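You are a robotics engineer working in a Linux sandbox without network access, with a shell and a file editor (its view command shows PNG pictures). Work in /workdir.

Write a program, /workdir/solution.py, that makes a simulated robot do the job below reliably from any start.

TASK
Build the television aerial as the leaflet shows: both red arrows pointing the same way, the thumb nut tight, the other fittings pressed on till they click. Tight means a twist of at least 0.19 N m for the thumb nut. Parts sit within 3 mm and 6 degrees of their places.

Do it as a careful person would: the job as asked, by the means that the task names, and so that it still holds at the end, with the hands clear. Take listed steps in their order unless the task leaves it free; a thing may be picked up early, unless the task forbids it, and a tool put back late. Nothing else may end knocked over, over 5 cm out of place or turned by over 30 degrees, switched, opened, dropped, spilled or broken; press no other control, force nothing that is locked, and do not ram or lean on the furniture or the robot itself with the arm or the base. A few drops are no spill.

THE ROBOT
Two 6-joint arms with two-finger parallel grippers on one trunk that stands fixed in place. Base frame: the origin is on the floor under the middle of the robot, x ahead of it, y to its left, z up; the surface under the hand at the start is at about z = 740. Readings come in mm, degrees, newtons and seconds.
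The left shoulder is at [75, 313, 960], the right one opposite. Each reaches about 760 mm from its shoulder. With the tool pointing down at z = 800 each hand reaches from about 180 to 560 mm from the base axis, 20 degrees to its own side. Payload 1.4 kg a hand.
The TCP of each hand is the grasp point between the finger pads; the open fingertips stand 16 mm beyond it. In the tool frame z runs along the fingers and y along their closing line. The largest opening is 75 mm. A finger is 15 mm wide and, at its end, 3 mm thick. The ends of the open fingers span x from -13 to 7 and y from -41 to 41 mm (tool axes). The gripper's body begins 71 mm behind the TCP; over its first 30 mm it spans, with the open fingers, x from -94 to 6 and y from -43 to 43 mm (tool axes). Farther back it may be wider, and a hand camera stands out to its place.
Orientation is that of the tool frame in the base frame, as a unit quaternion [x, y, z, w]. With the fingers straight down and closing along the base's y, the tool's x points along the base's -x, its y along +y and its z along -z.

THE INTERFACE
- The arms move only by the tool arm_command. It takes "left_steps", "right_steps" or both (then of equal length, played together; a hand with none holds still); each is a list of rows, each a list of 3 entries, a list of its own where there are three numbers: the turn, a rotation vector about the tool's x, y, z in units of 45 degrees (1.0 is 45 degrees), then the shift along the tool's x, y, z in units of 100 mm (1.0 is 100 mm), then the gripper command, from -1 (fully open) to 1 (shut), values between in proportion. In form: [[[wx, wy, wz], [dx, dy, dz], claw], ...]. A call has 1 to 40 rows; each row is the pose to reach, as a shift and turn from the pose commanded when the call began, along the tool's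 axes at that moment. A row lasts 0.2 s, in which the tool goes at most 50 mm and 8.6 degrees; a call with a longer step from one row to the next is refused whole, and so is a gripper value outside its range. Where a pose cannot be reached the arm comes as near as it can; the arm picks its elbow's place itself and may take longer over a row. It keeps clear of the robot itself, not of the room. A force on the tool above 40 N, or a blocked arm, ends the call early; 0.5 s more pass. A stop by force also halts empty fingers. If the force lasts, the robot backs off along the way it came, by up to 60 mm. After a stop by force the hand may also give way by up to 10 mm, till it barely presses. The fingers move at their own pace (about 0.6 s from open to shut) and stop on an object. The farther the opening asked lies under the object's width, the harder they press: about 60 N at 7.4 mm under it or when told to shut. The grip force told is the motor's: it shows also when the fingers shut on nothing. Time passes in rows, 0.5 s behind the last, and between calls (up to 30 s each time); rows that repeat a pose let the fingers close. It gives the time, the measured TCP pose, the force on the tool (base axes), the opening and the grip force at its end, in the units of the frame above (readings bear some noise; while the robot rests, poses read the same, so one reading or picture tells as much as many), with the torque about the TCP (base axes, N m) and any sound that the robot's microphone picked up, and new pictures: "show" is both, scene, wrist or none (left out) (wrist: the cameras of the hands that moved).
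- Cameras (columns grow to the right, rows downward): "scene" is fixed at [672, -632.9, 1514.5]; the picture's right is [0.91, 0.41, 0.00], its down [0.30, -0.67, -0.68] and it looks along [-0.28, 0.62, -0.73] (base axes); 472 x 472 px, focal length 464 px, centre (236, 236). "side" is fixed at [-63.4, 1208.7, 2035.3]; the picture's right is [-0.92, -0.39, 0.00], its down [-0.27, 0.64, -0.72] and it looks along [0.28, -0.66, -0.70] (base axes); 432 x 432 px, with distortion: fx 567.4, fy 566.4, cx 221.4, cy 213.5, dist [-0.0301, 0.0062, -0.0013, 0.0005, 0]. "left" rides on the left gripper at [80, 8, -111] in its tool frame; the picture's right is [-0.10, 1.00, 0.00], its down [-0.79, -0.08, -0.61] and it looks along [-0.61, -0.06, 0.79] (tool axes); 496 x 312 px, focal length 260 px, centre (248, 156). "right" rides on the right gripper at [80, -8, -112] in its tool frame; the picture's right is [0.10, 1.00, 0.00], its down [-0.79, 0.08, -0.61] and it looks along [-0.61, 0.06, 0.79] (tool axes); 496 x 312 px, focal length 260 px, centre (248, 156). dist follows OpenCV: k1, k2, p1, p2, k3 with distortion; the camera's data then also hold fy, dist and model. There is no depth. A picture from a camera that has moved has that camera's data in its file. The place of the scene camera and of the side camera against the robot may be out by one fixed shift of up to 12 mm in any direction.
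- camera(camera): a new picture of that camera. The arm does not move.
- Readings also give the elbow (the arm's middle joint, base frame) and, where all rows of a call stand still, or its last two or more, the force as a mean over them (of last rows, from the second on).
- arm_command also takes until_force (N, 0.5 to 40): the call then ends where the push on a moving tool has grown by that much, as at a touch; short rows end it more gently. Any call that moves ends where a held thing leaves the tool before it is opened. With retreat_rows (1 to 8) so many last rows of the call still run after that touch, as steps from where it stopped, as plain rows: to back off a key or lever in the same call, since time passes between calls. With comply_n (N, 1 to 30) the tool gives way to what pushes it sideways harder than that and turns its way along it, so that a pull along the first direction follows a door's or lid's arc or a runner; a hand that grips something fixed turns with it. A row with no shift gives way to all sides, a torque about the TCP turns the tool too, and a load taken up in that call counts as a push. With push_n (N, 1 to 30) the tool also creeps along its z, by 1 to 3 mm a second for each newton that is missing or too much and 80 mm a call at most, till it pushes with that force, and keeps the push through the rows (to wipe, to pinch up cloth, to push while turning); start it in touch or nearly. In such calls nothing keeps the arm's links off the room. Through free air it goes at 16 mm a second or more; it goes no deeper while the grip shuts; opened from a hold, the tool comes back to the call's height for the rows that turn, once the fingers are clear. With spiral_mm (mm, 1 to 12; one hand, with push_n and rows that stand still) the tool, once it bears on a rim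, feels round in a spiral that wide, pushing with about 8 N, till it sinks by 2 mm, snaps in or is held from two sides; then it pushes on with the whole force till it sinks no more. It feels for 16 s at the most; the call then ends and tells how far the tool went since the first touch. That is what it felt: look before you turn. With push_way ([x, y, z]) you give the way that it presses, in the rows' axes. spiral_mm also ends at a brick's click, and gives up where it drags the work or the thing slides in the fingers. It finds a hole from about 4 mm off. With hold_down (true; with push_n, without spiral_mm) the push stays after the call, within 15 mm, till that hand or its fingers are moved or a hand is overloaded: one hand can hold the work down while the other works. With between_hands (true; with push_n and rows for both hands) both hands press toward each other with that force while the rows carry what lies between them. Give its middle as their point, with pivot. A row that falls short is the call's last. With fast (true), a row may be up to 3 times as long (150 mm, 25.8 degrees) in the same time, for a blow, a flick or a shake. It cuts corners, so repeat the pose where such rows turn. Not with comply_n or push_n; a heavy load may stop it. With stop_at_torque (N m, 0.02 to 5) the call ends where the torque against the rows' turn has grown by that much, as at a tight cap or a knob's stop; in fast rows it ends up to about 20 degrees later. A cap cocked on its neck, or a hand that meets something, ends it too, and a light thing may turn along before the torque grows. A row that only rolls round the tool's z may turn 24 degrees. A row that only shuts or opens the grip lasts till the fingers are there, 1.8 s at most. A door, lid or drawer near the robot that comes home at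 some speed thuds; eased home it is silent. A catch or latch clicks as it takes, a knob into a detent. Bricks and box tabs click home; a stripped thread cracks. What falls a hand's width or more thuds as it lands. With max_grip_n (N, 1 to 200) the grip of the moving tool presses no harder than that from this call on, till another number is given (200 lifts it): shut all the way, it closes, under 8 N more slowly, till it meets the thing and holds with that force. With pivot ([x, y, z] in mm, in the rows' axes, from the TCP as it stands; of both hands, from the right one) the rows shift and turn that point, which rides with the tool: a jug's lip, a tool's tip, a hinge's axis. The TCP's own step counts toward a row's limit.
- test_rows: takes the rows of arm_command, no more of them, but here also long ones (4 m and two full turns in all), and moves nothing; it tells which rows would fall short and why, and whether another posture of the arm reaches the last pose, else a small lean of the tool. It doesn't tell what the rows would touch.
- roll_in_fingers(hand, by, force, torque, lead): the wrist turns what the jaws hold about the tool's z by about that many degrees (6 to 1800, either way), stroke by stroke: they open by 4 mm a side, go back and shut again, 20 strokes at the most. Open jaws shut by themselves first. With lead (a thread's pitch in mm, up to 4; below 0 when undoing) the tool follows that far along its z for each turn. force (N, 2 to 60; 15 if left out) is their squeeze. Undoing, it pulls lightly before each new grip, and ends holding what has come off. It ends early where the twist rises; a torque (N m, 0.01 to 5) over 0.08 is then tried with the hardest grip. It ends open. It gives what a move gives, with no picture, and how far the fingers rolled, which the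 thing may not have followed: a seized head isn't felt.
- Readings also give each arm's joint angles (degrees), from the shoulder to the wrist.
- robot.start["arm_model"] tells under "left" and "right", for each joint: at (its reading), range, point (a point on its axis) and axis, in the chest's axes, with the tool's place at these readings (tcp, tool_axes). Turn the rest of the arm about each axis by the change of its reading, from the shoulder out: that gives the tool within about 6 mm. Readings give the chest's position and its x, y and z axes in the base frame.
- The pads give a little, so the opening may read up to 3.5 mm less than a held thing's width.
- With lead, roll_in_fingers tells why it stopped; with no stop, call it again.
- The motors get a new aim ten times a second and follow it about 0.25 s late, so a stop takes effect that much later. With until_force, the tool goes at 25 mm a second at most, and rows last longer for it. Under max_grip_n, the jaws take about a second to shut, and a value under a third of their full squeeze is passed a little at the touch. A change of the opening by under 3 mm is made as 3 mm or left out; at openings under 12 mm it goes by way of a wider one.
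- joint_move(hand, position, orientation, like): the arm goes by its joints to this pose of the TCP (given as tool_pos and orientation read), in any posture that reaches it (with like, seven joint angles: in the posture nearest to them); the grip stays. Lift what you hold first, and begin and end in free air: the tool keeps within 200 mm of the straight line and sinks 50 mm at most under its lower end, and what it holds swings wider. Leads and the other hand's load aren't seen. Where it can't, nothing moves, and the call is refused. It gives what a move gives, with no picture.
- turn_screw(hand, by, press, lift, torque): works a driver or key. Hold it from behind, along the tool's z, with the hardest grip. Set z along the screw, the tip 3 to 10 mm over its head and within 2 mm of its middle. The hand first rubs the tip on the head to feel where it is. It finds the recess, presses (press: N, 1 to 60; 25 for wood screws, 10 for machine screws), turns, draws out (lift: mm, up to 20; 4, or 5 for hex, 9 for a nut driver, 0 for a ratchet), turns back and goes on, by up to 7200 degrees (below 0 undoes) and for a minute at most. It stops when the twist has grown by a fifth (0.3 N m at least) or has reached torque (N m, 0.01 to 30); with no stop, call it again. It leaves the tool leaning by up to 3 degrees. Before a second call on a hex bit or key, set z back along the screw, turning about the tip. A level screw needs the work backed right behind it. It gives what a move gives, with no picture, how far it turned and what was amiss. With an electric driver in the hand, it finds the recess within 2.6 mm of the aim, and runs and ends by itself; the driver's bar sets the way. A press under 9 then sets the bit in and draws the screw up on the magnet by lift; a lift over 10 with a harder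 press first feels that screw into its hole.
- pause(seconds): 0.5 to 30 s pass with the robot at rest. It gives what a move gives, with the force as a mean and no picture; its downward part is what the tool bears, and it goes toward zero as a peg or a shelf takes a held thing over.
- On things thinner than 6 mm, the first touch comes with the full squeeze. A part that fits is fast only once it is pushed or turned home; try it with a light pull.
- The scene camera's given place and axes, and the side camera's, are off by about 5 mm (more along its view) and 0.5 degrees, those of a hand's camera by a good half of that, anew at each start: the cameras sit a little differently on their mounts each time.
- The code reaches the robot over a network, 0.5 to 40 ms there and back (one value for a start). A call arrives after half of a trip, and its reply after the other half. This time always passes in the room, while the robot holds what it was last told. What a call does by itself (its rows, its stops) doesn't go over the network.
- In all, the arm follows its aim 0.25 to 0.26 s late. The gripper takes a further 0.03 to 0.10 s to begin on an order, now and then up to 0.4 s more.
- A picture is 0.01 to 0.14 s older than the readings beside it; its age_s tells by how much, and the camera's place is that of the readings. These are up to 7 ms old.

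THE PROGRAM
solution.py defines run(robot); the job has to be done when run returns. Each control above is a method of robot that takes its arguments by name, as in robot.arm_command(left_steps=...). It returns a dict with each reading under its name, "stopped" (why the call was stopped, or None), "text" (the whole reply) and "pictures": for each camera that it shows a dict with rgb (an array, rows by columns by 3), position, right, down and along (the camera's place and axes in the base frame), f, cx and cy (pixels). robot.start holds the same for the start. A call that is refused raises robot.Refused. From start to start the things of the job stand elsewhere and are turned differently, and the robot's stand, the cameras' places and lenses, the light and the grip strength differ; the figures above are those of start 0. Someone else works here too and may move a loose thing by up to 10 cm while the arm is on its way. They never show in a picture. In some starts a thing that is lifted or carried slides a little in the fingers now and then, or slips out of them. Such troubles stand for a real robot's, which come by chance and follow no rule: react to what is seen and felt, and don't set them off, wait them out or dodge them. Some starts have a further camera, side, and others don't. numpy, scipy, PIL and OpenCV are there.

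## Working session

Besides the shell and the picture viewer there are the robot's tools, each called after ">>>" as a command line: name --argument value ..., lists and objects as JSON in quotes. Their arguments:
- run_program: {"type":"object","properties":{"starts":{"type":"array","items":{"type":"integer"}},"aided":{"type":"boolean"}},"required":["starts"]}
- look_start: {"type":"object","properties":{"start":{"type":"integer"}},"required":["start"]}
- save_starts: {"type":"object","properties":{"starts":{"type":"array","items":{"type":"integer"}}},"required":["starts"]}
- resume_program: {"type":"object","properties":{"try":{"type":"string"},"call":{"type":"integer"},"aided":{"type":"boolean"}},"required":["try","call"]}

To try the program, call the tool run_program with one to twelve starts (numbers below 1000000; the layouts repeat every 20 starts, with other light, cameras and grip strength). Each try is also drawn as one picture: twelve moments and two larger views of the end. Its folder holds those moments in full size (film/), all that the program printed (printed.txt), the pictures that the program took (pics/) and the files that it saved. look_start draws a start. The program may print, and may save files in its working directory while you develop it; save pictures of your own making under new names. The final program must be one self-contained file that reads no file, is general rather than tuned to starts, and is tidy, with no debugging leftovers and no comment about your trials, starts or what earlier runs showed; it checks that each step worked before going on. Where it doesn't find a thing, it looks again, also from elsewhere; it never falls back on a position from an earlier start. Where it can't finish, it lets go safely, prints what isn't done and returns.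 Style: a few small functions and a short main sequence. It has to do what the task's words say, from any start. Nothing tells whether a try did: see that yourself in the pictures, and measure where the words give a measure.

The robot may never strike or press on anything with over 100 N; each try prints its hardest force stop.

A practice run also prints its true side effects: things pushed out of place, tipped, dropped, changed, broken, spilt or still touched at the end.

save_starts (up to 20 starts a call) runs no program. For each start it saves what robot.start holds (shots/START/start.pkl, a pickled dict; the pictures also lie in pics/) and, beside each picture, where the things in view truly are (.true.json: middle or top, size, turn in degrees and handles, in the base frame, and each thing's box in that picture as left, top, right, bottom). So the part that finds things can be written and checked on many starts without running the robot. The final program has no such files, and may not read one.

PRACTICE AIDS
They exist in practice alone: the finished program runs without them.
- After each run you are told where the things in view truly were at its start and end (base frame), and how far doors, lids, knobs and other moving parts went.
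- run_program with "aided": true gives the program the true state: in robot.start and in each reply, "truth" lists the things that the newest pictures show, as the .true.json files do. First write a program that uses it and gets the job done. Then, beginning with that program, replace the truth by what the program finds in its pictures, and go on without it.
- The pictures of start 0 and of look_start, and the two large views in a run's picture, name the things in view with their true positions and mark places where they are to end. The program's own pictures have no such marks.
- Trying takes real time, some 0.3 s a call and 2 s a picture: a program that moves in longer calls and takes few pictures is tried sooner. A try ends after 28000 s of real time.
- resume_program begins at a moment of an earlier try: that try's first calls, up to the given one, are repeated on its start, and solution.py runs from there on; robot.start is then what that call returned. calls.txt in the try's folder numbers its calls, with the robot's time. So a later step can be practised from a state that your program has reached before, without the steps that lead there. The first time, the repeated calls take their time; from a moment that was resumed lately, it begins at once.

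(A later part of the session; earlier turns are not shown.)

```bash
cd /workdir; cat src/50_*.py src/60_*.py src/70_*.py
```

```text
# ---------------------------------------------------------------- arms

FRICTION = np.array([.1, .15, .15, .12, .12, .15])
STIFFNESS = np.radians([80, 80, 80, 10, 10, 10])
SAG = np.array([0, .23, .1, .75, 1., 0])


def nominal_mount(hand):
    s = SIDE[hand]
    along = unit(np.array([-.6084, -.0599 * s, .7914]))
    right = unit(np.cross([-.7875, -.0775 * s, -.6113], along))
    return frame(np.c_[right, np.cross(along, right), along], (80.2, 7.9 * s, -111.5))


class Arm:
    """One arm. Each true joint angle is the read one plus four errors: play, a fixed offset, a sag
    under the hand's weight and a drift over its range. The arm's base may be shifted too."""

    def __init__(self, robot, hand, state):
        self.robot, self.hand, self.state = robot, hand, state
        self.errors = np.array([0 * SAG, 0 * SAG, SAG, 0 * SAG])
        self.origin, self.mount = np.zeros(3), nominal_mount(hand)
        self.lag, self.way, self.travel = np.zeros(6), np.zeros(6), 0.0
        self.read, self.load, self.claw, self.sounds = None, None, -1.0, []
        self.view = self.white = self.held = None
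        self.take(robot.start)
        self.command, self.target = forward(hand, self.read), self.q

    def take(self, reply):
        x = np.array(reply[self.hand + '_orientation'], float)
        pose = shift(reply[self.hand + '_tool_pos']) @ turn(unit(x[:3]), 2 * np.degrees(np.arctan2(norm(x[:3]), x[3])))
        q = inverse(self.hand, pose)
        if self.read is not None:
            self.travel += np.abs(q - self.read).max()
        self.read, self.reply, self.width = q, reply, reply[self.hand + '_width']
        self.force, self.torque = np.array(reply[self.hand + '_ft_force']), np.array(reply[self.hand + '_torque'])
        self.sounds += [line for line in reply['text'].splitlines() if line.startswith('heard')]
        return reply

    def give(self, q, force, point=(0, 0, 0), torque=(0, 0, 0)):
        """How far the joints' aims must lead for the tool to press with a force at a point of its frame."""
        F = self.frames(q)
        moments = np.cross(apply(F[6], point) - F[:6, :3, 3], force) / 1000 + torque
        return (F[range(6), :3, JOINT_AXES] * moments).sum(1) / STIFFNESS

    def rebase(self):
        """Works out the commanded pose from the motors' load, after a call that chose its own end."""
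        self.stay(4)
        lead = self.give(self.q, -self.force, torque=-self.torque)
        self.command, self.target, self.lag = forward(self.hand, self.read + lead), self.q, np.zeros(6)

    def causes(self, q):
        """What each of the four errors is multiplied by in a posture."""
        F = np.array(chain(self.hand, q))
        arms, axes = apply(F[5], 90 * Z) - F[:6, :3, 3], F[range(6), :3, JOINT_AXES]
        levers = (axes[:, 1] * arms[:, 0] - axes[:, 0] * arms[:, 1] - [0, 350, 300, 0, 0, 0]) / 100
        return np.array([np.ones(6), np.ones(6), levers, (q - [0, 15, 100, 50, 0, 0]) / 60])

    def error(self, q):
        return (self.errors * self.causes(q)).sum(0)

    def frames(self, q):
        return shift(self.origin) @ np.array(chain(self.hand, q))

    def solve(self, G):
        return inverse(self.hand, shift(-self.origin) @ G)

    def leeway(self, q):
        """Degrees left before a joint's limit."""
        read = q - self.errors[1]
        return np.minimum(read - LOW, HIGH - read).min(-1)

    def tool_at(self, read):
        return self.frames(read + self.error(read))[6]

    @property
    def q(self):
        return self.read + self.error(self.read)

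    @property
    def tool(self):
        return self.tool_at(self.read)

    def call(self, rows, show=None, **options):
        if show:
            options['show'] = 'wrist'
        return self.take(self.robot.arm_command(**{self.hand + '_steps': rows}, **options))

    def stay(self, rows=1, **options):
        return self.call([[[0, 0, 0], [0, 0, 0], self.claw]] * rows, **options)

    def send(self, aims, **options):
        """Commands tool poses, one a row, or more where a step is too long. False if the arm fell short."""
        poses = [self.command]
        for aim in aims:
            last = poses[-1]
            n = int(max(np.divide(apart(last, aim), (48, 8.3)))) + 1
            poses += [between(last, aim, (k + 1) / n) for k in range(n)]
        for k in range(1, len(poses), 40):
            steps = [gap(self.command, pose) for pose in poses[k:k + 40]]
            self.command = poses[k:k + 40][-1]
            reply = self.call([[(np.degrees(g[3:]) / 45).tolist(), (g[:3] / 100).tolist(), self.claw] for g in steps],
                              **(options if k + 40 >= len(poses) else {}))
            if reply['stopped'] or 'out of reach' in reply['text']:
                self.rebase()
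                break
        else:
            return True
        if self.load and self.width < self.held - 5:
            raise Trouble('the %s has slipped out of the fingers' % self.load.name)
        return False

    def follow(self, targets, free=True, push=(0, 0, 0), point=(0, 0, 0), **options):
        """Runs through true joint angles, allowing for friction. In free air the arm's lag is measured anew."""
        aims, last, error = [], self.target, self.error(self.read)
        for q in targets:
            self.way, last = np.where(np.abs(q - last) > .04, np.sign(q - last), self.way), q
            error = self.error(q - error)
            aims.append(forward(self.hand, q - error + self.lag + FRICTION * self.way + self.give(q, push, point)))
        self.target = last
        if not self.send(aims, **options):
            return False
        if free:
            miss = last - self.q
            self.lag = self.lag + np.clip(.6 * miss, -.6, .6)
            return np.abs(miss).max() < 2.5
        return True

    def glide(self, *legs, **options):
        """Moves the tool through straight legs, each a number of rows and the pose that it ends in."""
        poses = [self.frames(self.target)[6]]
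        for rows, goal in legs:
            poses += [between(poses[-1], goal, (k + 1) / rows) for k in range(rows)]
        return self.follow(self.solve(np.array(poses[1:])), **options)

    def line(self, goal, pace=12.0, **options):
        """Moves the tool straight to a pose, by at most `pace` mm a row."""
        distance, angle = apart(self.frames(self.target)[6], goal)
        return self.glide((int(max(distance / pace, angle / min(6, pace / 2))) + 1, goal), (1, goal), **options)

    def bear(self, force, point=(0, 0, 0), torque=(0, 0, 0), rows=3, **options):
        """Stays where it is and presses with a force at a point; with no force it comes to rest."""
        self.target = self.q
        aim = forward(self.hand, self.read + self.lag + self.give(self.q, force, point, torque))
        return self.send([between(self.command, aim, min(1, (k + 1) / rows)) for k in range(rows + 1)], **options)

    def relax(self, **options):
        return self.bear((0, 0, 0), **options)

    def sweep(self, path, **options):
        """Moves through postures by the joints, easing into each."""
        targets = []
        for a, b in zip(path, path[1:]):
            stations = [forward(self.hand, q) for q in np.linspace(a, b, 7)]
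            distance, angle = np.max([apart(A, B) for A, B in zip(stations, stations[1:])], 0) * 6
            n = int(max(distance / 36, angle / 7)) + 1
            targets += [a + (b - a) * t for t in np.r_[np.arange(1, n) / n, 1 - .35 / n, 1]]
        return self.follow(targets + targets[-1:], **options)

    def set_opening(self, width):
        self.claw = float(np.clip(1 - width / 37.5, -1, 1))

    def open(self, width, **options):
        self.set_opening(width)
        return self.stay(**options)


# ---------------------------------------------------------------- where things are

PLAY = .13
BEAM = Shape().box(400, 880, 780, 852, x=-47, see=0)
TRUNK = as_boxes(np.array([cuboid((-100, -448, 775), (162, 448, 859)), cuboid((-100, -85, 850), (110, 85, 1500))]))
BENCH = Shape().box(1000, 2400, TABLE - 50, TABLE, x=600, see=0)


class World:
    """A Kalman filter over the arms' joint errors, the cameras' mounts and the poses of the parts."""

    def __init__(self, robot):
        self.robot, self.parts, self.area, self.fence = robot, make_kit(), None, np.zeros((0, 8, 3))
        self.arms = [Arm(robot, hand, 33 * k) for k, hand in enumerate(SIDE)]
        for k, part in enumerate(self.parts.values()):
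            part.state = 66 + 6 * k
        self.P = np.zeros((66 + 6 * len(self.parts),) * 2)
        for arm in self.arms:
            k = slice(arm.state, arm.state + 33)
            self.P[k, k] = np.diag(np.r_[[PLAY] * 6, 1, 1, 1, 3, 3, 3.5, .4 * SAG + .02, [.25] * 6, [15] * 3,
                                         3, 3, 4, np.radians([.3] * 3)] ** 2)
            usual = inverse(arm.hand, pointing((350, 250 * SIDE[arm.hand], 820)))
            self.correct(self.swing(arm, usual, arm.frames(usual)[6])[:3], np.eye(3) / 5 ** 2, np.zeros(3))

    def reset(self, k, covariance):
        self.P[k:k + 6] = self.P[:, k:k + 6] = 0
        self.P[k:k + 6, k:k + 6] = covariance

    def loosen(self, part, covariance):
        self.P[part.state:part.state + 6, part.state:part.state + 6] += covariance

    def put(self, part, pose, covariance, holder=None):
        part.pose, part.holder = pose, holder
        self.reset(part.state, covariance)

    def known(self):
        return [part for part in self.parts.values()
                if all(link.pose is not None for link in part.lineage() if isinstance(link, Part))]

    def where(self, thing):
        if isinstance(thing, Arm):
            return thing.tool
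        return self.where(thing.holder) @ thing.pose if thing.holder else thing.pose

    def middle(self, part):
        return apply(self.where(part), part.middle)

    def forget(self, part):
        if part.pose is not None:
            part.last = self.middle(part)
        part.pose = part.holder = None

    def group(self, root):
        """The parts that move with a part or an arm."""
        return [part for part in self.known() if root in part.lineage()]

    def ground(self, points):
        """The height of what a thing would lie on: the table, a board or the foot."""
        z = np.full(np.shape(points)[:-1], TABLE)
        for part in self.known():
            if part.seat is None and not part.holder:
                inside = (np.abs(apply(inv(part.pose), points))[..., :2] < part.body.max(0)[:2]).all(-1)
                z = np.where(inside, TABLE + part.body[:, 2].max(), z)
        return z

    def boxes(self, parts, back=np.eye(4)):
        return np.concatenate([np.zeros((0, 8, 3))] + [apply(back @ self.where(part), part.shape.boxes) for part in parts])

    def swing(self, arm, read, pose):
        """How a pose that rides on a hand changes with the state."""
        J, back = np.zeros((6, len(self.P))), inv(pose)
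        joints = np.transpose([adjoint(back @ F)[:, 3 + a] for F, a in zip(arm.frames(read + arm.error(read)), JOINT_AXES)])
        J[:, arm.state:arm.state + 24] = np.radians(np.tile(joints, 4)) * arm.causes(read).ravel()
        J[:3, arm.state + 24:arm.state + 27] = back[:3, :3]
        return J

    def sensitivity(self, view, part):
        """How a part's pose, as a camera saw it, changes with the state."""
        pose, k = self.where(part), view.arm.state
        J = -self.swing(view.arm, view.read, pose)
        J[:, k + 27:k + 33] = -adjoint(inv(pose) @ view.camera)
        for link in part.lineage():
            if isinstance(link, Arm):
                J += self.swing(link, link.read, pose)
            else:
                J[:, link.state:link.state + 6] = adjoint(inv(pose) @ self.where(link))
        return J

    def correct(self, J, H, g):
        """Takes in a measurement given by its information H and its pull g."""
        K = self.P @ J.T @ np.linalg.inv(np.eye(len(H)) + H @ J @ self.P @ J.T)
        self.P -= K @ H @ J @ self.P
        self.P = (self.P + self.P.T) / 2
        d = K @ g
        for arm in self.arms:
            errors, origin, mount = np.split(d[arm.state:arm.state + 33], [24, 27])
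            arm.errors, arm.origin = arm.errors + errors.reshape(4, 6), arm.origin + origin
            arm.mount = arm.mount @ step(mount)
        for part in self.known():
            part.pose = part.pose @ step(d[part.state:part.state + 6])

    def touch(self, part, excess):
        """Takes in that a held part stands lower over its base than thought, by `excess`."""
        pose, J = self.where(part), np.zeros((6, len(self.P)))
        for sign, start in ((1, part), (-1, part.base)):
            for link in start.lineage():
                if isinstance(link, Arm):
                    J += self.swing(link, link.read, pose)
                else:
                    J[:, link.state:link.state + 6] = sign * adjoint(inv(pose) @ self.where(link))
        self.correct(J[2:3], np.eye(1) / .5 ** 2, np.array([-excess / .5 ** 2]))

    def age(self, arm):
        """An arm's play changes as it travels."""
        keep, k = np.exp(-arm.travel / 40), slice(arm.state, arm.state + 6)
        arm.errors[0], arm.travel = arm.errors[0] * keep, 0.0
        self.P[k] *= keep
        self.P[:, k] *= keep
        self.P[k, k] += np.eye(6) * PLAY ** 2 * (1 - keep ** 2)

    def obstacles(self, arm, without=()):
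        bodies = [BENCH.boxes, BEAM.boxes, self.fence]
        for other in self.arms:
            if other is not arm:
                hand = np.array([cuboid(B.min(0), B.max(0)) for B in self.hand(other)])
                bodies.append(self.bodies(other, other.q, hand))
        loose = [part for part in self.known() if part not in without and part.holder not in self.arms]
        return as_boxes(np.concatenate(bodies + [self.boxes(loose)]))

    def bodies(self, arm, q, hand=None):
        frames = arm.frames(q)
        hand = self.hand(arm) if hand is None else hand
        return np.r_[apply(frames[6], hand), [apply(frames[3], WRIST), apply(frames[2], FOREARM)]]

    def room(self, arm, q, hand, boxes):
        """The least gap between an arm in a posture and the things round it, the robot itself included."""
        F = chain(arm.hand, q - arm.error(q))
        own = as_boxes(np.array([apply(F[0], POST), apply(F[1], UPPER_ARM)]))
        own = [np.concatenate(pair) for pair in zip(own, TRUNK)]
        return min(separation(self.bodies(arm, q, hand), boxes), 3 * separation(apply(F[6], hand[:10]), own) + 6)

    def hand(self, arm):
        return np.r_[hand_bodies(arm.width), self.boxes(self.group(arm), inv(arm.tool))]

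    # ------------------------------------------------------------ seeing

    def picture(self, arm):
        pictures = arm.reply.pop('pictures', None) or {}
        if arm.hand not in pictures:
            pictures = self.robot.camera(camera=arm.hand)['pictures']
        view = View(pictures[arm.hand])
        view.arm, view.read, view.hand = arm, arm.read, hand_shape(arm.width)
        for each in self.arms:
            self.age(each)
        arm.view = view
        return self.refresh(view)

    def recall(self, view):
        """Goes back to an earlier picture, when the arm's play was another."""
        if view is not view.arm.view:
            view.arm.view, view.arm.travel = view, np.inf
            self.age(view.arm)
        return self.refresh(view)

    def snapshot(self):
        return (self.P.copy(), [(arm.errors.copy(), arm.origin, arm.mount, arm.view) for arm in self.arms],
                [(part.pose, part.holder) for part in self.parts.values()])

    def go_back(self, snapshot):
        self.P = snapshot[0].copy()
        for arm, (errors, *others) in zip(self.arms, snapshot[1]):
            arm.errors, arm.origin, arm.mount, arm.view = errors.copy(), *others
        for part, (pose, holder) in zip(self.parts.values(), snapshot[2]):
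            part.pose, part.holder = pose, holder

    def refresh(self, view):
        """Works out anew where the camera is and what stands in its way."""
        arm = view.arm
        view.camera = arm.tool_at(view.read) @ arm.mount
        view.screens, back = [], inv(view.camera)
        view.screen(view.hand, inv(arm.mount), 1.2)
        view.screen(BEAM, back, 4)
        for part in self.known():
            view.screen(part.shape, back @ self.where(part), .5 if part.seat is not None else -1.5)
        return view

    def measure(self, view, shape, C0, J, slack=1.0):
        """Fits a shape that is expected at C0. Gives the fit's quality, its size and its correction."""
        S = J @ self.P @ J.T * slack ** 2 + spread(.15, .15, .15, .1, .1, .1)
        points, normals, _ = view.outline(shape, C0)
        if len(points) < 12:
            return 0, 0, None
        G = view.jacobian(C0, points, normals)
        doubt, start = np.sqrt(((G @ S) * G).sum(1).mean()), C0
        if doubt > 2:
            axis, rolls = unit(apply(C0, points).mean(0)), np.arange(-8, 9, 2) if doubt > 6 else [0]
            start = max((view.slide(shape, turn(axis, roll) @ C0, 3 * doubt) for roll in rolls), key=lambda s: s[0])[1]
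        prior = np.linalg.inv(S * 2)
        C, H, quality, n = view.fit(shape, C0, prior, (7, 4, 3, 2) if doubt > 2 else (4, 2.5, 2), start)
        sight = points.mean(0) - inv(C)[:3, 3]
        width = view.pixels(apply(C, points)).std(0).mean()
        blur = spread(.15, .15, .2 + .3 * norm(sight) / width, .15, .15, .15, about=shift(points.mean(0)) @ aligning(Z, unit(sight)))
        floor = np.linalg.inv(np.eye(6) + H @ blur)
        return quality, n, (J, floor @ H, floor @ (H + prior) @ gap(C0, C))

    def track(self, view, part, least=.5, slack=1.0):
        """Corrects the state by what a picture shows of a part. Gives the share of its outline
        that was found, and the number of points looked for."""
        self.recall(view)
        quality, n, correction = self.measure(view, part.shape, inv(view.camera) @ self.where(part),
                                              self.sensitivity(view, part), slack)
        if n < 12:
            return 0, 0
        if quality > least:
            self.correct(*correction)
            self.refresh(view)
        return quality, n

    def find_mount(self, view):
        """The fingers in the picture tell how the camera sits on the hand."""
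        arm, J = view.arm, np.zeros((6, len(self.P)))
        J[:, arm.state + 27:arm.state + 33] = -adjoint(arm.mount)
        prior = np.linalg.inv(J @ self.P @ J.T * 2 + spread(.2, .2, .2, .1, .1, .1))
        screens, view.screens = view.screens, []
        C, H, quality, n = view.fit(view.hand, inv(arm.mount), prior, (12, 8, 5, 3, 2))
        if quality > .4:
            floor = np.linalg.inv(np.eye(6) + H @ spread(.3, .3, .3, .15, .15, .15))
            self.correct(J, floor @ H, floor @ (H + prior) @ gap(inv(arm.mount), C))
        self.refresh(view)
        return quality


# ---------------------------------------------------------------- getting about

def lifted(arm, q, z):
    """A posture with the tool raised to a height, and drawn in as far as that needs."""
    G = arm.frames(q)[6]
    G[2, 3] = max(G[2, 3], z)
    inward = unit((shoulder(arm.hand) - G[:3, 3]) * [1, 1, 0])
    Q = arm.solve(np.array([shift(inward * d) @ G for d in range(0, 200, 10)]))
    return np.clip(Q[np.argmax((Q[:, 2] > 35) & (Q[:, 3] < 95))], LOW + 3 + arm.errors[1], HIGH - 3 + arm.errors[1])


def rest(hand):
    return inverse(hand, pointing((270, 420 * SIDE[hand], 1000), 25 * SIDE[hand], 10))


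def route(world, arm, goal):
    """Postures that lead to the goal posture with room to spare."""
    boxes, hand, start = world.obstacles(arm), world.hand(arm), arm.q
    ends = [world.room(arm, q, hand, boxes) for q in (start, goal)]

    def margin(path, enough):
        steps = [np.linspace(a, b, int(norm((b - a) * [8, 8, 6, 4, 3, 3]) / 14) + 2)[1:] for a, b in zip(path, path[1:])]
        postures, worst = np.concatenate(steps), FAR
        for k in np.random.default_rng(0).permutation(len(postures)):
            need = min(24, ends[0] - 1 + 1.5 * k, ends[1] - 1 + 1.5 * (len(postures) - 1 - k))
            room = world.room(arm, postures[k], hand, boxes)
            worst = min(worst, room - need, 100 * (room - min(*ends, 6) + 1.5))
            if worst < enough:
                break
        return worst

    heights = [forward(arm.hand, q)[2, 3] for q in (start, goal)]
    paths = [[start, goal]]
    for z in sorted([min(heights) + 30, *(max(heights) + np.array([0, 35, 70, 110, 160, 220]))]):
        up, down = lifted(arm, start, z), lifted(arm, goal, z)
        paths += [[start, up, goal], [start, down, goal], [start, up, down, goal]]
    paths += [[start, path[1], rest(arm.hand), path[2], goal] for path in paths[3::3]]
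    best, chosen = -25, None
    for path in paths:
        value = margin(path, best)
        if value > best:
            best, chosen = value, path
        if best >= 0:
            break
    if chosen is None:
        raise Trouble('no free way for the %s arm' % arm.hand)
    return [q for k, q in enumerate(chosen) if k == 0 or np.abs(q - chosen[k - 1]).max() > .3 or k == len(chosen) - 1]


def travel(world, arm, goal, **options):
    """Takes an arm through free air to a posture or a tool pose, with the other arm out of the way."""
    for other in world.arms:
        if other is not arm and np.abs(other.q - rest(other.hand)).max() > 12:
            other.sweep(route(world, other, rest(other.hand)))
    q = arm.solve(goal) if goal.ndim == 2 else goal
    if not arm.sweep(route(world, arm, q), **options):
        raise Trouble('the %s arm was stopped on its way' % arm.hand)


def effort(arm, Q):
    return norm((Q - arm.q) * [1, 1, .7, .5, .5, .4])


def viewpoint(world, arm, point, distance, unlike, facing, room):
    """A posture whose camera has a clear view of a point: from another direction than those
    in `unlike`, and as much along the line `facing` as may be. Gives its price too."""
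    sight = unit(np.array([-.33, 0, .94]))
    poses = np.array([pointing((0, 0, 0), yaw, pitch) for yaw in range(-180, 180, 15) for pitch in (-20, -5, 10, 25, 40)])
    spans = np.repeat([1, 1.2, 1.5, 2], len(poses))
    poses = np.tile(poses, (4, 1, 1))
    ways = poses[:, :3, :3] @ sight
    poses[:, :3, 3] = point - ways * distance * spans[:, None] - poses[:, :3, :3] @ arm.mount[:3, 3]
    Q = arm.solve(poses)
    cost = effort(arm, Q) + 200 * spans + 40 * np.abs(ways[:, 2] + .88) - 300 * np.minimum(np.abs(ways @ facing), .6)
    for other in unlike:
        cost += 200 * np.exp(-(norm(ways - other) / .45) ** 2)
    boxes, hand = world.obstacles(arm), world.hand(arm)
    tall = [(BEAM, np.eye(4))] + [(p.shape, inv(world.where(p))) for p in world.known()
                                  if arm not in p.lineage() and norm(world.where(p)[:2, 3] - point[:2]) > 20]
    for k in np.argsort(cost):
        eye = apply(poses[k], arm.mount[:3, 3])
        if arm.leeway(Q[k]) > 7 and world.room(arm, Q[k], hand, boxes) > room and not any(
                hidden(S.solids, apply(M, eye), apply(M, [point - 30 * ways[k]]), 10)[0] for S, M in tall):
            return cost[k] + norm(point - shoulder(arm.hand)) / 2, arm, Q[k], ways[k]
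    return np.inf, arm, None, None


def look_at(world, point, distance, unlike, arms=None, facing=0 * Z, room=20):
    """Takes a picture of a point, if it can be seen; its direction is added to the list `unlike`."""
    _, arm, q, way = min((viewpoint(world, arm, point, distance, unlike, facing, room) for arm in arms or world.arms),
                         key=lambda option: option[0])
    if q is None:
        return None
    travel(world, arm, q, show=True)
    unlike.append(way)
    return picture(world, arm)


def picture(world, arm):
    """The newest picture of a hand's camera, tied to the big things in it."""
    view = world.picture(arm)
    for part in world.known():
        if part.seat is None:
            world.track(view, part, .58)
    return view
```

```bash
cd /workdir; cat src/40_*.py src/75_*.py src/77_*.py
```

```text
# ---------------------------------------------------------------- pictures

def hidden(solids, eye, points, grow):
    """Which points lie behind one of the solids, each grown by a margin."""
    out = np.zeros(len(points), bool)
    for S in solids:
        a, b = S[:, :3] @ eye + S[:, 3] - grow, points @ S[:, :3].T + S[:, 3] - grow
        k = np.flatnonzero(~((a > 0) & (b > 0)).any(1))
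        if len(k):
            t = a / (a - b[k] + 1e-12)
            out[k] |= np.where(a > 0, t, 0).max(1) < np.where(b[k] > 0, t, 1).min(1)
    return out


def contrast(change):
    """The strength of a change of colour; hue counts for more than brightness."""
    grey = change.mean(-1)
    return np.sqrt(grey ** 2 + 2 * ((change - grey[..., None]) ** 2).mean(-1))


def chroma(colours):
    light = colours.mean(-1, keepdims=True)
    return (colours - light) / (light + .04), light[..., 0]


def likeness(pixels, colours):
    """How near each pixel comes to one of some colours."""
    (hue, light), best = chroma(pixels), 0
    for colour, darkest, lightest in colours:
        own = chroma(np.array(colour, 'f4'))[0]
        share = np.clip(hue @ own / (own @ own + 1e-6), .7, 1.35)
        off = norm(hue - share[..., None] * own) / (.025 + .09 * norm(own) + .02 / (light + .01))
        lit = np.clip((light - darkest) / .08 + .5 + (darkest == 0), 0, 1) * np.clip((lightest - light) / .1 + .5, 0, 1)
        best = np.maximum(best, np.exp(-.5 * off ** 2) * lit)
    return best.astype('f4')


class View:
    """One picture of a hand's camera. Poses named C are given in the camera's frame."""

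    def __init__(self, picture):
        self.rgb = picture['rgb']
        self.image = cv2.GaussianBlur(self.rgb.astype('f4'), (0, 0), .6)
        self.f, self.centre = picture['f'], np.array([picture['cx'], picture['cy']]) - .5
        self.size = np.array(self.rgb.shape[1::-1])
        self.screens, self.slope_maps = [], None

    def pixels(self, Q):
        return self.centre + self.f * Q[..., :2] / np.maximum(Q[..., 2:], 1)

    def rays(self, uv):
        return np.concatenate([(uv - self.centre) / self.f, np.ones_like(uv[..., :1])], -1)

    def colours(self, uv):
        return cv2.remap(self.image, uv.astype('f4'), None, cv2.INTER_LINEAR, borderMode=cv2.BORDER_REPLICATE)

    def in_sight(self, shape, C, points, clear=None):
        Q = apply(C, points)
        uv = self.pixels(Q)
        ok = (Q[:, 2] > 20) & (uv > 3).all(1) & (uv < self.size - 4).all(1)
        ok[ok] = ~hidden(shape.solids, inv(C)[:3, 3], points[ok], -.15)
        for other, back, grow, low, high in self.screens:
            k = ok & (uv > low).all(1) & (uv < high).all(1)
            if other is not shape and other is not clear and k.any():
                ok[k] = ~hidden(other.solids, back[:3, 3], apply(back, Q[k]), grow)
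        return ok

    def screen(self, shape, C, grow):
        """Notes a shape as one that may hide others."""
        Q = apply(C, shape.boxes.reshape(-1, 3))
        low, high = self.pixels(Q).min(0) - 8, self.pixels(Q).max(0) + 8
        if (low < self.size).all() and (high > 0).all() and Q[:, 2].max() > 0:
            self.screens.append((shape, inv(C), grow, low, high))

    def outline(self, shape, C, pitch=3.0):
        """Points along the visible edges of a shape, the edges' normals in the picture, and their weights."""
        E = shape.edges
        sight = inv(C)[:3, 3] - (E[:, :3] + E[:, 3:6]) / 2
        f1, f2 = (unit(sight) * E[:, 6:9]).sum(1), (unit(sight) * E[:, 9:12]).sum(1)
        k = np.flatnonzero(np.where(E[:, 12] > 0, np.maximum(f1, f2) > .03, (f1 > 0) != (f2 > 0)))
        length = norm(E[k, 3:6] - E[k, :3]) * self.f / np.maximum(norm(sight[k]), 100)
        ends = np.cumsum(length)
        at = np.arange(pitch / 2, ends[-1] if len(k) else 0, pitch)
        j = np.searchsorted(ends, at)
        rim = np.minimum(1.2 / length[j], .5)
        t, along = np.clip(1 - (ends[j] - at) / length[j], rim, 1 - rim), E[k[j], 3:6] - E[k[j], :3]
        points = E[k[j], :3] + t[:, None] * along
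        Q = apply(C, points)
        tangent = self.pixels(Q + unit(along) @ C[:3, :3].T) - self.pixels(Q)
        ok = norm(tangent) * Q[:, 2] / self.f > .25
        ok[ok] = self.in_sight(shape, C, points[ok])
        return points[ok], unit(tangent[ok])[:, ::-1] * [1, -1], E[k[j][ok], 13]

    def edges(self, uv, normals, span):
        """Offsets and weights of the edges in the picture along each normal."""
        o, tangents = np.arange(-span - 1, span + 1.01, .5), normals[:, ::-1] * [1, -1]
        line = sum(self.colours(uv[:, None] + normals[:, None] * o[:, None] + k * tangents[:, None])
                   for k in (-1.2, 0, 1.2)) / 3
        G = contrast(line[:, 2:] - line[:, :-2]) / (1.2 + line[:, 1:-1].mean(-1) / 80)
        a, b, c = G[:, :-2], G[:, 1:-1], G[:, 2:]
        offsets = o[2:-2] + .25 * np.clip((a - c) / np.minimum(a - 2 * b + c, -1e-6), -1, 1)
        weights = b ** 3 / (b ** 3 + 1.6 ** 3) * (.6 + .4 * b / (b.max(1, keepdims=True) + 1e-6))
        return offsets, weights * ((b > a) & (b >= c))

    def jacobian(self, C, points, normals):
        Q = apply(C, points)
        g = np.c_[normals, -(normals * Q[:, :2]).sum(1) / Q[:, 2]] * self.f / Q[:, 2:] @ C[:3, :3]
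        return np.c_[g, np.cross(points, g)]

    def fit(self, shape, C0, prior, spans=(6, 3, 2), start=None):
        """Draws a shape onto the picture's edges. Gives its pose, the information gained,
        the share of its outline that lies on an edge, and the number of points used."""
        C = C0 if start is None else start
        for span in spans:
            points, normals, trust = self.outline(shape, C)
            if len(points) < 8:
                return C0, np.zeros((6, 6)), 0, len(points)
            uv = self.pixels(apply(C, points))
            offsets, weights = self.edges(uv, normals, span + 1)
            for sigma in span * np.array([.5, .35, .25, .25]):
                d = offsets - ((self.pixels(apply(C, points)) - uv) * normals).sum(1)[:, None]
                w = weights * np.exp(-.5 * (d / sigma) ** 2)
                J = self.jacobian(C, points, normals)
                share = trust ** 2 / (w.sum(1) + .15) / (2 * sigma ** 2)
                H = J.T @ (J * (share * w.sum(1))[:, None])
                C = C @ step(np.linalg.solve(H + prior, J.T @ (share * (w * d).sum(1)) - prior @ gap(C0, C)))
        return C, H, np.average((weights * np.exp(-.5 * (d / .7) ** 2)).max(1), weights=trust ** .5), (trust ** .5).sum()

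    def slopes(self):
        """For twelve directions, how clearly an edge runs across that direction at each pixel."""
        if self.slope_maps is None:
            gx, gy = (cv2.Sobel(self.image, cv2.CV_32F, *d) / 4 / (1.2 + self.image.mean(-1, keepdims=True) / 80)
                      for d in ((1, 0), (0, 1)))
            size = np.hypot(contrast(gx), contrast(gy)) + .1
            maps = (contrast(gx * np.float32(np.cos(a)) + gy * np.float32(np.sin(a))) for a in np.arange(12) * np.pi / 12)
            self.slope_maps = np.array([np.pad(cv2.GaussianBlur(G ** 2 / (G ** 2 + 9) * (G / size) ** 6, (0, 0), 1.2),
                                               60, constant_values=.1) for G in maps])
        return self.slope_maps

    def slide(self, shape, C, radius):
        """Slides a shape's outline over the picture by up to `radius` pixels; gives the best score and pose."""
        points, normals, trust = self.outline(shape, C, 4.0)
        trust = trust ** .5
        if len(points) < 8:
            return 0, C
        uv, radius, maps = self.pixels(apply(C, points)), int(min(radius, 59)), self.slopes()
        ways = np.rint(np.arctan2(normals[:, 1], normals[:, 0]) / np.pi * 12).astype(int) % 12
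        score = sum(t * maps[k, v - radius:v + radius + 1, u - radius:u + radius + 1]
                    for t, k, (u, v) in zip(trust, ways, np.rint(uv).astype(int) + 60)) / trust.sum()
        best = np.array(np.unravel_index(score.argmax(), score.shape))[::-1] - radius
        return score.max(), aligning(self.rays(uv.mean(0)), self.rays(uv.mean(0) + best)) @ C

    def white(self):
        """The colour of the table, as the brightest grey that fills much of the picture."""
        colours = self.image[:self.size[1] // 2].reshape(-1, 3)
        colours = colours[np.ptp(colours, axis=1) < .25 * colours.max(1)]
        order = np.argsort(colours.sum(1))
        return np.median(colours[order[int(.7 * len(order)):int(.95 * len(order))]], 0)

    def corners(self):
        """How much each pixel has edges of two directions about it."""
        maps = np.array([cv2.GaussianBlur(M, (0, 0), 4) for M in self.slopes()[:, 60:-60, 60:-60]])
        return np.sqrt((maps[:6] * maps[6:]).max(0))

    def uncovered(self):
        """The pixels in which nothing known stands before the table."""
        rays = self.rays(np.stack(np.meshgrid(*(np.arange(1.5, n, 4) for n in self.size)), -1))
        drop = np.minimum(rays @ self.camera[2, :3], -.05)
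        Q = rays * ((BOARD + 1 - self.camera[2, 3]) / drop)[..., None]
        mask = self.in_sight(Shape(), np.eye(4), Q.reshape(-1, 3)).reshape(drop.shape).astype('f4')
        return cv2.erode(cv2.resize(mask, tuple(self.size), interpolation=cv2.INTER_NEAREST), np.ones((3, 3)))


# ---------------------------------------------------------------- finding things

CELL = 4.0
FOUND = .52


def grid(low, high):
    return np.stack(np.meshgrid(*(np.arange(a, b, CELL) for a, b in zip(low[:2], high[:2])), [0], indexing='ij'), -1)[:, :, 0]


def overhead(views, images, points):
    """The pictures, or maps made of them, read off at a grid of points."""
    total = weight = 0
    for view, image in zip(views, images):
        Q = apply(inv(view.camera), points)
        uv = view.pixels(Q).astype('f4')
        w = (cv2.remap(view.free, uv, None, cv2.INTER_NEAREST) * (300 / norm(Q)) ** 3)[..., None]
        total, weight = total + w * cv2.remap(image, uv, None, cv2.INTER_LINEAR).reshape(*uv.shape[:2], -1), weight + w
    return (total / (weight + .03)).astype('f4')


def footprint(half, yaw):
    """A filter that weighs the inside of a turned rectangle against a band round it."""
    band = 8 + .4 * min(min(half), 30)
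    span = np.arange(-np.ceil((norm(half) + band + 4) / CELL), np.ceil((norm(half) + band + 4) / CELL) + 1) * CELL
    points = np.stack(np.meshgrid(span, span, indexing='ij'), -1) @ turn(Z, yaw)[:2, :2]
    beyond = (np.abs(points) - half).max(-1)
    inside, outside = np.clip(-beyond / CELL, 0, 1), (beyond > 4) & (beyond < 4 + band)
    return inside / inside.sum() - .8 * outside / outside.sum()


def yaws_of(part, rest, fine):
    """The turns about the upright that make a resting part look different, in steps of `fine` mm at its ends."""
    upright = abs(rest[2, 2]) > .9
    period = 360 / len(part.turns) if upright else 360
    count = period / np.degrees(fine / norm(apply(rest, part.shape.boxes)[..., :2]).max())
    return np.linspace(0, period, 1 if period < 20 else int(np.clip(count, period / 20, period / 3)), endpoint=False)


def patches(world, part, views, area, rests):
    """Places in an area where the pictures have a part's colour and size, the likeliest first.
    Gives each with the resting poses that suit it."""
    size = norm(part.body - part.middle)[0]
    points = grid(area[0] - size - 20, area[1] + size + 20)
    points[..., 2] = world.ground(points)
    for view in views:
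        view.free = world.recall(view).uncovered()
    colours = [likeness(cv2.GaussianBlur(view.image, (0, 0), .8) / view.arm.white, part.colours) for view in views]
    pale = part.colours[0][2] > 1.5
    busy = overhead(views, [view.corners() for view in views], points + 6 * Z)[..., 0] if pale else None
    poses, scores = [], []
    for rest in rests:
        corners = apply(rest, part.body)
        low, high = corners.min(0), corners.max(0)
        levels = np.linspace(low[2], high[2], 2 * int((high - low)[2] / 30) + 3)[1::2]
        solid = np.min([overhead(views, colours, points + z * Z) for z in levels], 0)[..., 0]
        for yaw in yaws_of(part, rest, 14):
            score = cv2.filter2D(solid, -1, footprint(high[:2], yaw), borderType=cv2.BORDER_CONSTANT)
            poses.append((rest, yaw))
            scores.append((score + .12 * solid) * busy if pale else score)
    scores = np.array(scores) * ((points[..., :2] > area[0]) & (points[..., :2] < area[1])).all(-1)
    best = scores.max(0)
    peaks = np.argwhere((best == cv2.dilate(best, np.ones((9, 9)))) & (best > .3 * best.max()))
    for i, j in sorted(peaks, key=lambda k: -best[tuple(k)])[:8 if size < 60 else 2]:
        near = scores[:, max(i - 1, 0):i + 2, max(j - 1, 0):j + 2].max((1, 2))
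        yield points[i, j], [pose for pose, score in zip(poses, near) if score > .85 * best[i, j] or size < 60]


def seeing(views, part, pose):
    """The views that show a part in some pose, the best first."""
    def merit(view):
        return len(view.outline(part.shape, inv(view.camera) @ pose)[0])
    merits = [merit(view) for view in views]
    return [views[k] for k in np.argsort(merits)[::-1] if merits[k] > max(12, .5 * max(merits))]


def laid(world, part, view, C, rest):
    """A pose that was seen by a camera, moved along the line of sight till the part rests."""
    pose = view.camera @ C
    middle, eye = apply(pose, part.middle), view.camera[:3, 3]
    height = world.ground(middle) + apply(rest, part.middle)[2]
    middle = eye + (middle - eye) * (height - eye[2]) / (middle[2] - eye[2])
    return shift(*middle[:2], world.ground(middle)) @ turn(Z, yaw_of(pose @ inv(rest))) @ rest


def guesses(world, part, view, place, poses):
    """The resting poses near a place whose outlines match a picture best."""
    back, radius = inv(view.camera), 14 * view.f / norm(place - view.camera[:3, 3])
    reach = norm(part.shape.boxes - part.middle).max()

    def tried(rest, yaw):
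        return (*view.slide(part.shape, back @ shift(place) @ turn(Z, yaw) @ rest, radius), rest, yaw)

    found = []
    for rest in part.rests:
        coarse = sorted((tried(r, yaw) for r, yaw in poses if r is rest), key=lambda t: -t[0])
        for first in [t for k, t in enumerate(coarse[:4]) if all(abs((t[3] - u[3] + 180) % 360 - 180) > 45 for u in coarse[:k])]:
            steps = np.degrees(np.array([-7, -3.5, 3.5, 7]) / reach) * (len(coarse) > 1 or reach > 60)
            found.append(max([first] + [tried(rest, first[3] + step) for step in steps if step], key=lambda t: t[0]))
    return [(score, laid(world, part, view, C, rest)) for score, C, rest, _ in found]


def doubt(part, pose, level, height, tilt, yaw):
    """The covariance of a part's pose from deviations of its middle and of its turn, in the room's axes."""
    return spread(level, level, height, tilt, tilt, yaw, about=shift(part.middle) @ frame(pose[:3, :3].T))


def hue_match(world, part, views):
    """How far the pictures have the part's colour where it is thought to be, and red where its arrow is."""
    inner = part.middle + .5 * (part.body - part.middle)
    shares = []
    for points, colours in ((inner, part.colours), ([part.arrow] if part.arrow else [], [PAINT['red']])):
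        seen = []
        for view in views if len(points) else ():
            C = inv(world.refresh(view).camera) @ world.where(part)
            ok = view.in_sight(part.shape if points is not inner else Shape(), C, np.array(points), part.shape)
            seen += list(likeness(view.colours(view.pixels(apply(C, points))[None])[0] / view.arm.white, colours)[ok])
        shares.append(min(1, np.mean(seen) / .4) if seen else .7 if len(points) else 1)
    return .6 + .4 * min(shares)


class Fit:
    """A part fitted to pictures from a first pose, with the state of the world that follows from it."""

    def __init__(self, world, part, views, pose, sigmas):
        before = world.snapshot()
        world.put(part, pose, doubt(part, pose, *sigmas))
        quality, n = np.array([world.track(view, part, .4) for view in views]).T
        self.quality = quality @ n / (n.sum() + 1e-6) * hue_match(world, part, views)
        self.merit = (self.quality - .35) * n.sum() ** .4 * (1 + .05 * pose[2, 2] - .01 * sigmas[2])
        self.views, self.sigmas, self.pose, self.after = views, sigmas, part.pose, world.snapshot()
        world.go_back(before)


def leaning(part, pose):
    """Poses like a flat one in which a part is propped up on one side."""
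    middle = apply(pose, part.middle)
    level = [axis for axis in pose[:3, :3].T if abs(axis[2]) < .5]
    for axis, angle in itertools.product(level, (-22, 22)):
        M = turn(axis, angle) @ shift(-middle) @ pose
        lowest = apply(M, part.shape.boxes)[..., 2].min()
        if -lowest < middle[2] - apply(pose, part.body)[:, 2].min() + 8:
            yield shift(middle + 1.5 * Z) @ M


def twins(part, pose):
    """Poses in which a part looks much the same, but for its arrow or its hole."""
    axes = [Z] if part.arrow else [Y] if part.tip or part.name == 'lid' else []
    return [pose @ shift(part.middle) @ turn(axis, 180) @ shift(-part.middle) for axis in axes]


def find(world, part, views, area, rests=None, level=4, first=(), least=FOUND):
    """Searches an area, given by two corners, for a part in some pictures, trying the poses `first` too.
    Books the best fit and gives it, if it is good."""
    def ranked(more):
        return sorted(fits + more, key=lambda fit: -fit.merit * (fit.quality > least))

    world.forget(part)
    found, fits = [], []
    for place, poses in patches(world, part, views, np.array(area), rests or part.rests):
        for view in seeing(views, part, shift(place) @ turn(Z, poses[0][1]) @ poses[0][0])[:1]:
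            found += guesses(world, part, view, place, poses)
    found.sort(key=lambda f: -f[0])
    for pose in [*first] + [pose for score, pose in found[:8] if score > .55 * found[0][0]]:
        shown = views if len(views) < 4 else seeing(views, part, pose)[:3]
        if shown:
            fits = ranked([Fit(world, part, shown, pose, (level, .25, .3, 3))])
    if not fits:
        return None
    if part.tip and fits[0].quality < .85:
        fits = ranked([Fit(world, part, fit.views, pose, (level, 3, 10, 6)) for fit in fits[:3] for pose in leaning(part, fit.pose)])
    best = fits[0]
    fits = ranked([Fit(world, part, best.views, pose, best.sigmas) for pose in twins(part, best.pose)])
    best = fits[0]
    rivals = [fit.merit for fit in fits if min(apart(best.pose @ M, fit.pose)[1] for M in part.turns) > 45]
    best.lead = best.merit / max(rivals + [.01])
    if best.quality < least:
        return None
    world.go_back(best.after)
    return best


# ---------------------------------------------------------------- looking round

SURVEY = ((250, 450, -18), (250, 280, -18), (255, 100, -18), (390, 100, 0), (410, 280, 0), (410, 450, 0))
BOARDS = {'fittings board': -1, 'rod board': 1}


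def extent(world, parts, margin=0):
    corners = world.boxes(parts).reshape(-1, 3)[:, :2]
    return np.array([corners.min(0) - margin, corners.max(0) + margin])


def overview(world):
    """Pictures of the whole table from above."""
    views = []
    for arm in world.arms:
        world.find_mount(world.picture(arm))
    for arm in world.arms:
        for x, y, pitch in SURVEY:
            travel(world, arm, pointing((x, y * SIDE[arm.hand], 950), 0, pitch), show=True)
            views.append(world.picture(arm))
            world.find_mount(views[-1])
        arm.white = np.median([view.white() for view in views if view.arm is arm], 0)
    return views


def find_boards(world, views):
    """Finds the two boards, which also tell how the arms are out of true."""
    for name, side in BOARDS.items():
        board, own = world.parts[name], [view for view in views if SIDE[view.arm.hand] == side]
        area = np.sort([(250, 100 * side), (650, 560 * side)], 0)
        if not any(find(world, board, some, area, level=15) for some in [own] + [[view] for view in own]):
            raise Trouble('the %s was not found' % name)
        for view in own:
            world.track(view, board)


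def mark_out(world):
    """Notes the part of the table that is sure to be there, and fences off the leaflet behind it."""
    right, left = (extent(world, [world.parts[name]]) for name in BOARDS)
    world.area = extent(world, [world.parts[name] for name in BOARDS])
    far = world.area[1, 0]
    world.fence = np.array([cuboid((far + 55, right[1, 1] - 30, TABLE), (1100, left[0, 1] + 50, 1100)),
                            cuboid((far + 170, -900, TABLE), (1100, 900, 1100))])


def survey(world):
    """Gets a first idea of where everything is."""
    views = overview(world)
    find_boards(world, views)
    mark_out(world)
    fittings, rods, foot = (world.parts[name] for name in (*BOARDS, 'foot'))
    if not find(world, foot, views, ((200, -250), (700, 300)), level=20):
        locate(world, foot)
    for view in views:
        for part in (fittings, rods, foot):
            world.track(view, part)
    for part in world.parts.values():
        if part.seat is not None:
            area = (extent(world, [fittings, rods], 30) if part.name == 'boom' else
                    extent(world, [rods], 100) if part.name in ROD_LENGTHS else extent(world, [fittings], 60))
            part.last = np.r_[area.mean(0), BOARD]
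            find(world, part, views, area, None if part.tip else part.rests[:1], least=.45,
                 first=[] if part.home is None else [fittings.pose @ part.home])
    for name in ('reflector', 'mast', 'dipole', 'boom'):
        if world.parts[name].pose is None:
            locate(world, world.parts[name])


def examine(world, part):
    """Looks closely at a part where it is thought to be, from several sides if it isn't plain how it lies."""
    place, size = world.middle(part), norm(part.body - part.middle)[0]
    views, ways, pose, fit = [], [], part.pose, None
    while len(views) < 3:
        lying = part.tip and abs(pose[2, 2]) < .9
        view = look_at(world, place, 160 + .8 * size, ways, [views[0].arm] if views else None,
                       pose[:3, 2] * bool(lying), 25)
        if view is None:
            break
        views.append(view)
        fit = find(world, part, views, (place[:2] - 25, place[:2] + 25), first=[pose], least=.48)
        if fit:
            pose = fit.pose
            if fit.quality > .6 and fit.lead > 1.1 and (len(views) > 1 or pose[2, 2] > .995):
                break
        elif len(views) > 1:
            break
    if not fit:
        world.forget(part)
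    return bool(fit)


def locate(world, part):
    """Makes sure of where a part is. If it isn't where it was, looks round, farther and farther."""
    if part.pose is not None and examine(world, part):
        return
    last = np.array([430, 0, TABLE]) if part.last is None else part.last
    spots = np.array([last[:2] + (i * 130, j * 130) for i in range(-4, 5) for j in range(-9, 10)])
    spots = spots[(spots[:, 0] > 150) & (spots[:, 0] < 720) & (np.abs(spots[:, 1]) < 640)]
    ways = []
    for spot in sorted([last[:2], *spots], key=lambda spot: norm(spot - last[:2])):
        view = look_at(world, np.r_[spot, BOARD], 270, ways if norm(spot - last[:2]) < 1 else [], room=38)
        if view and find(world, part, [view], (spot - 135, spot + 135), least=.45) and examine(world, part):
            return
    raise Trouble('the %s was not found' % part.name)
```

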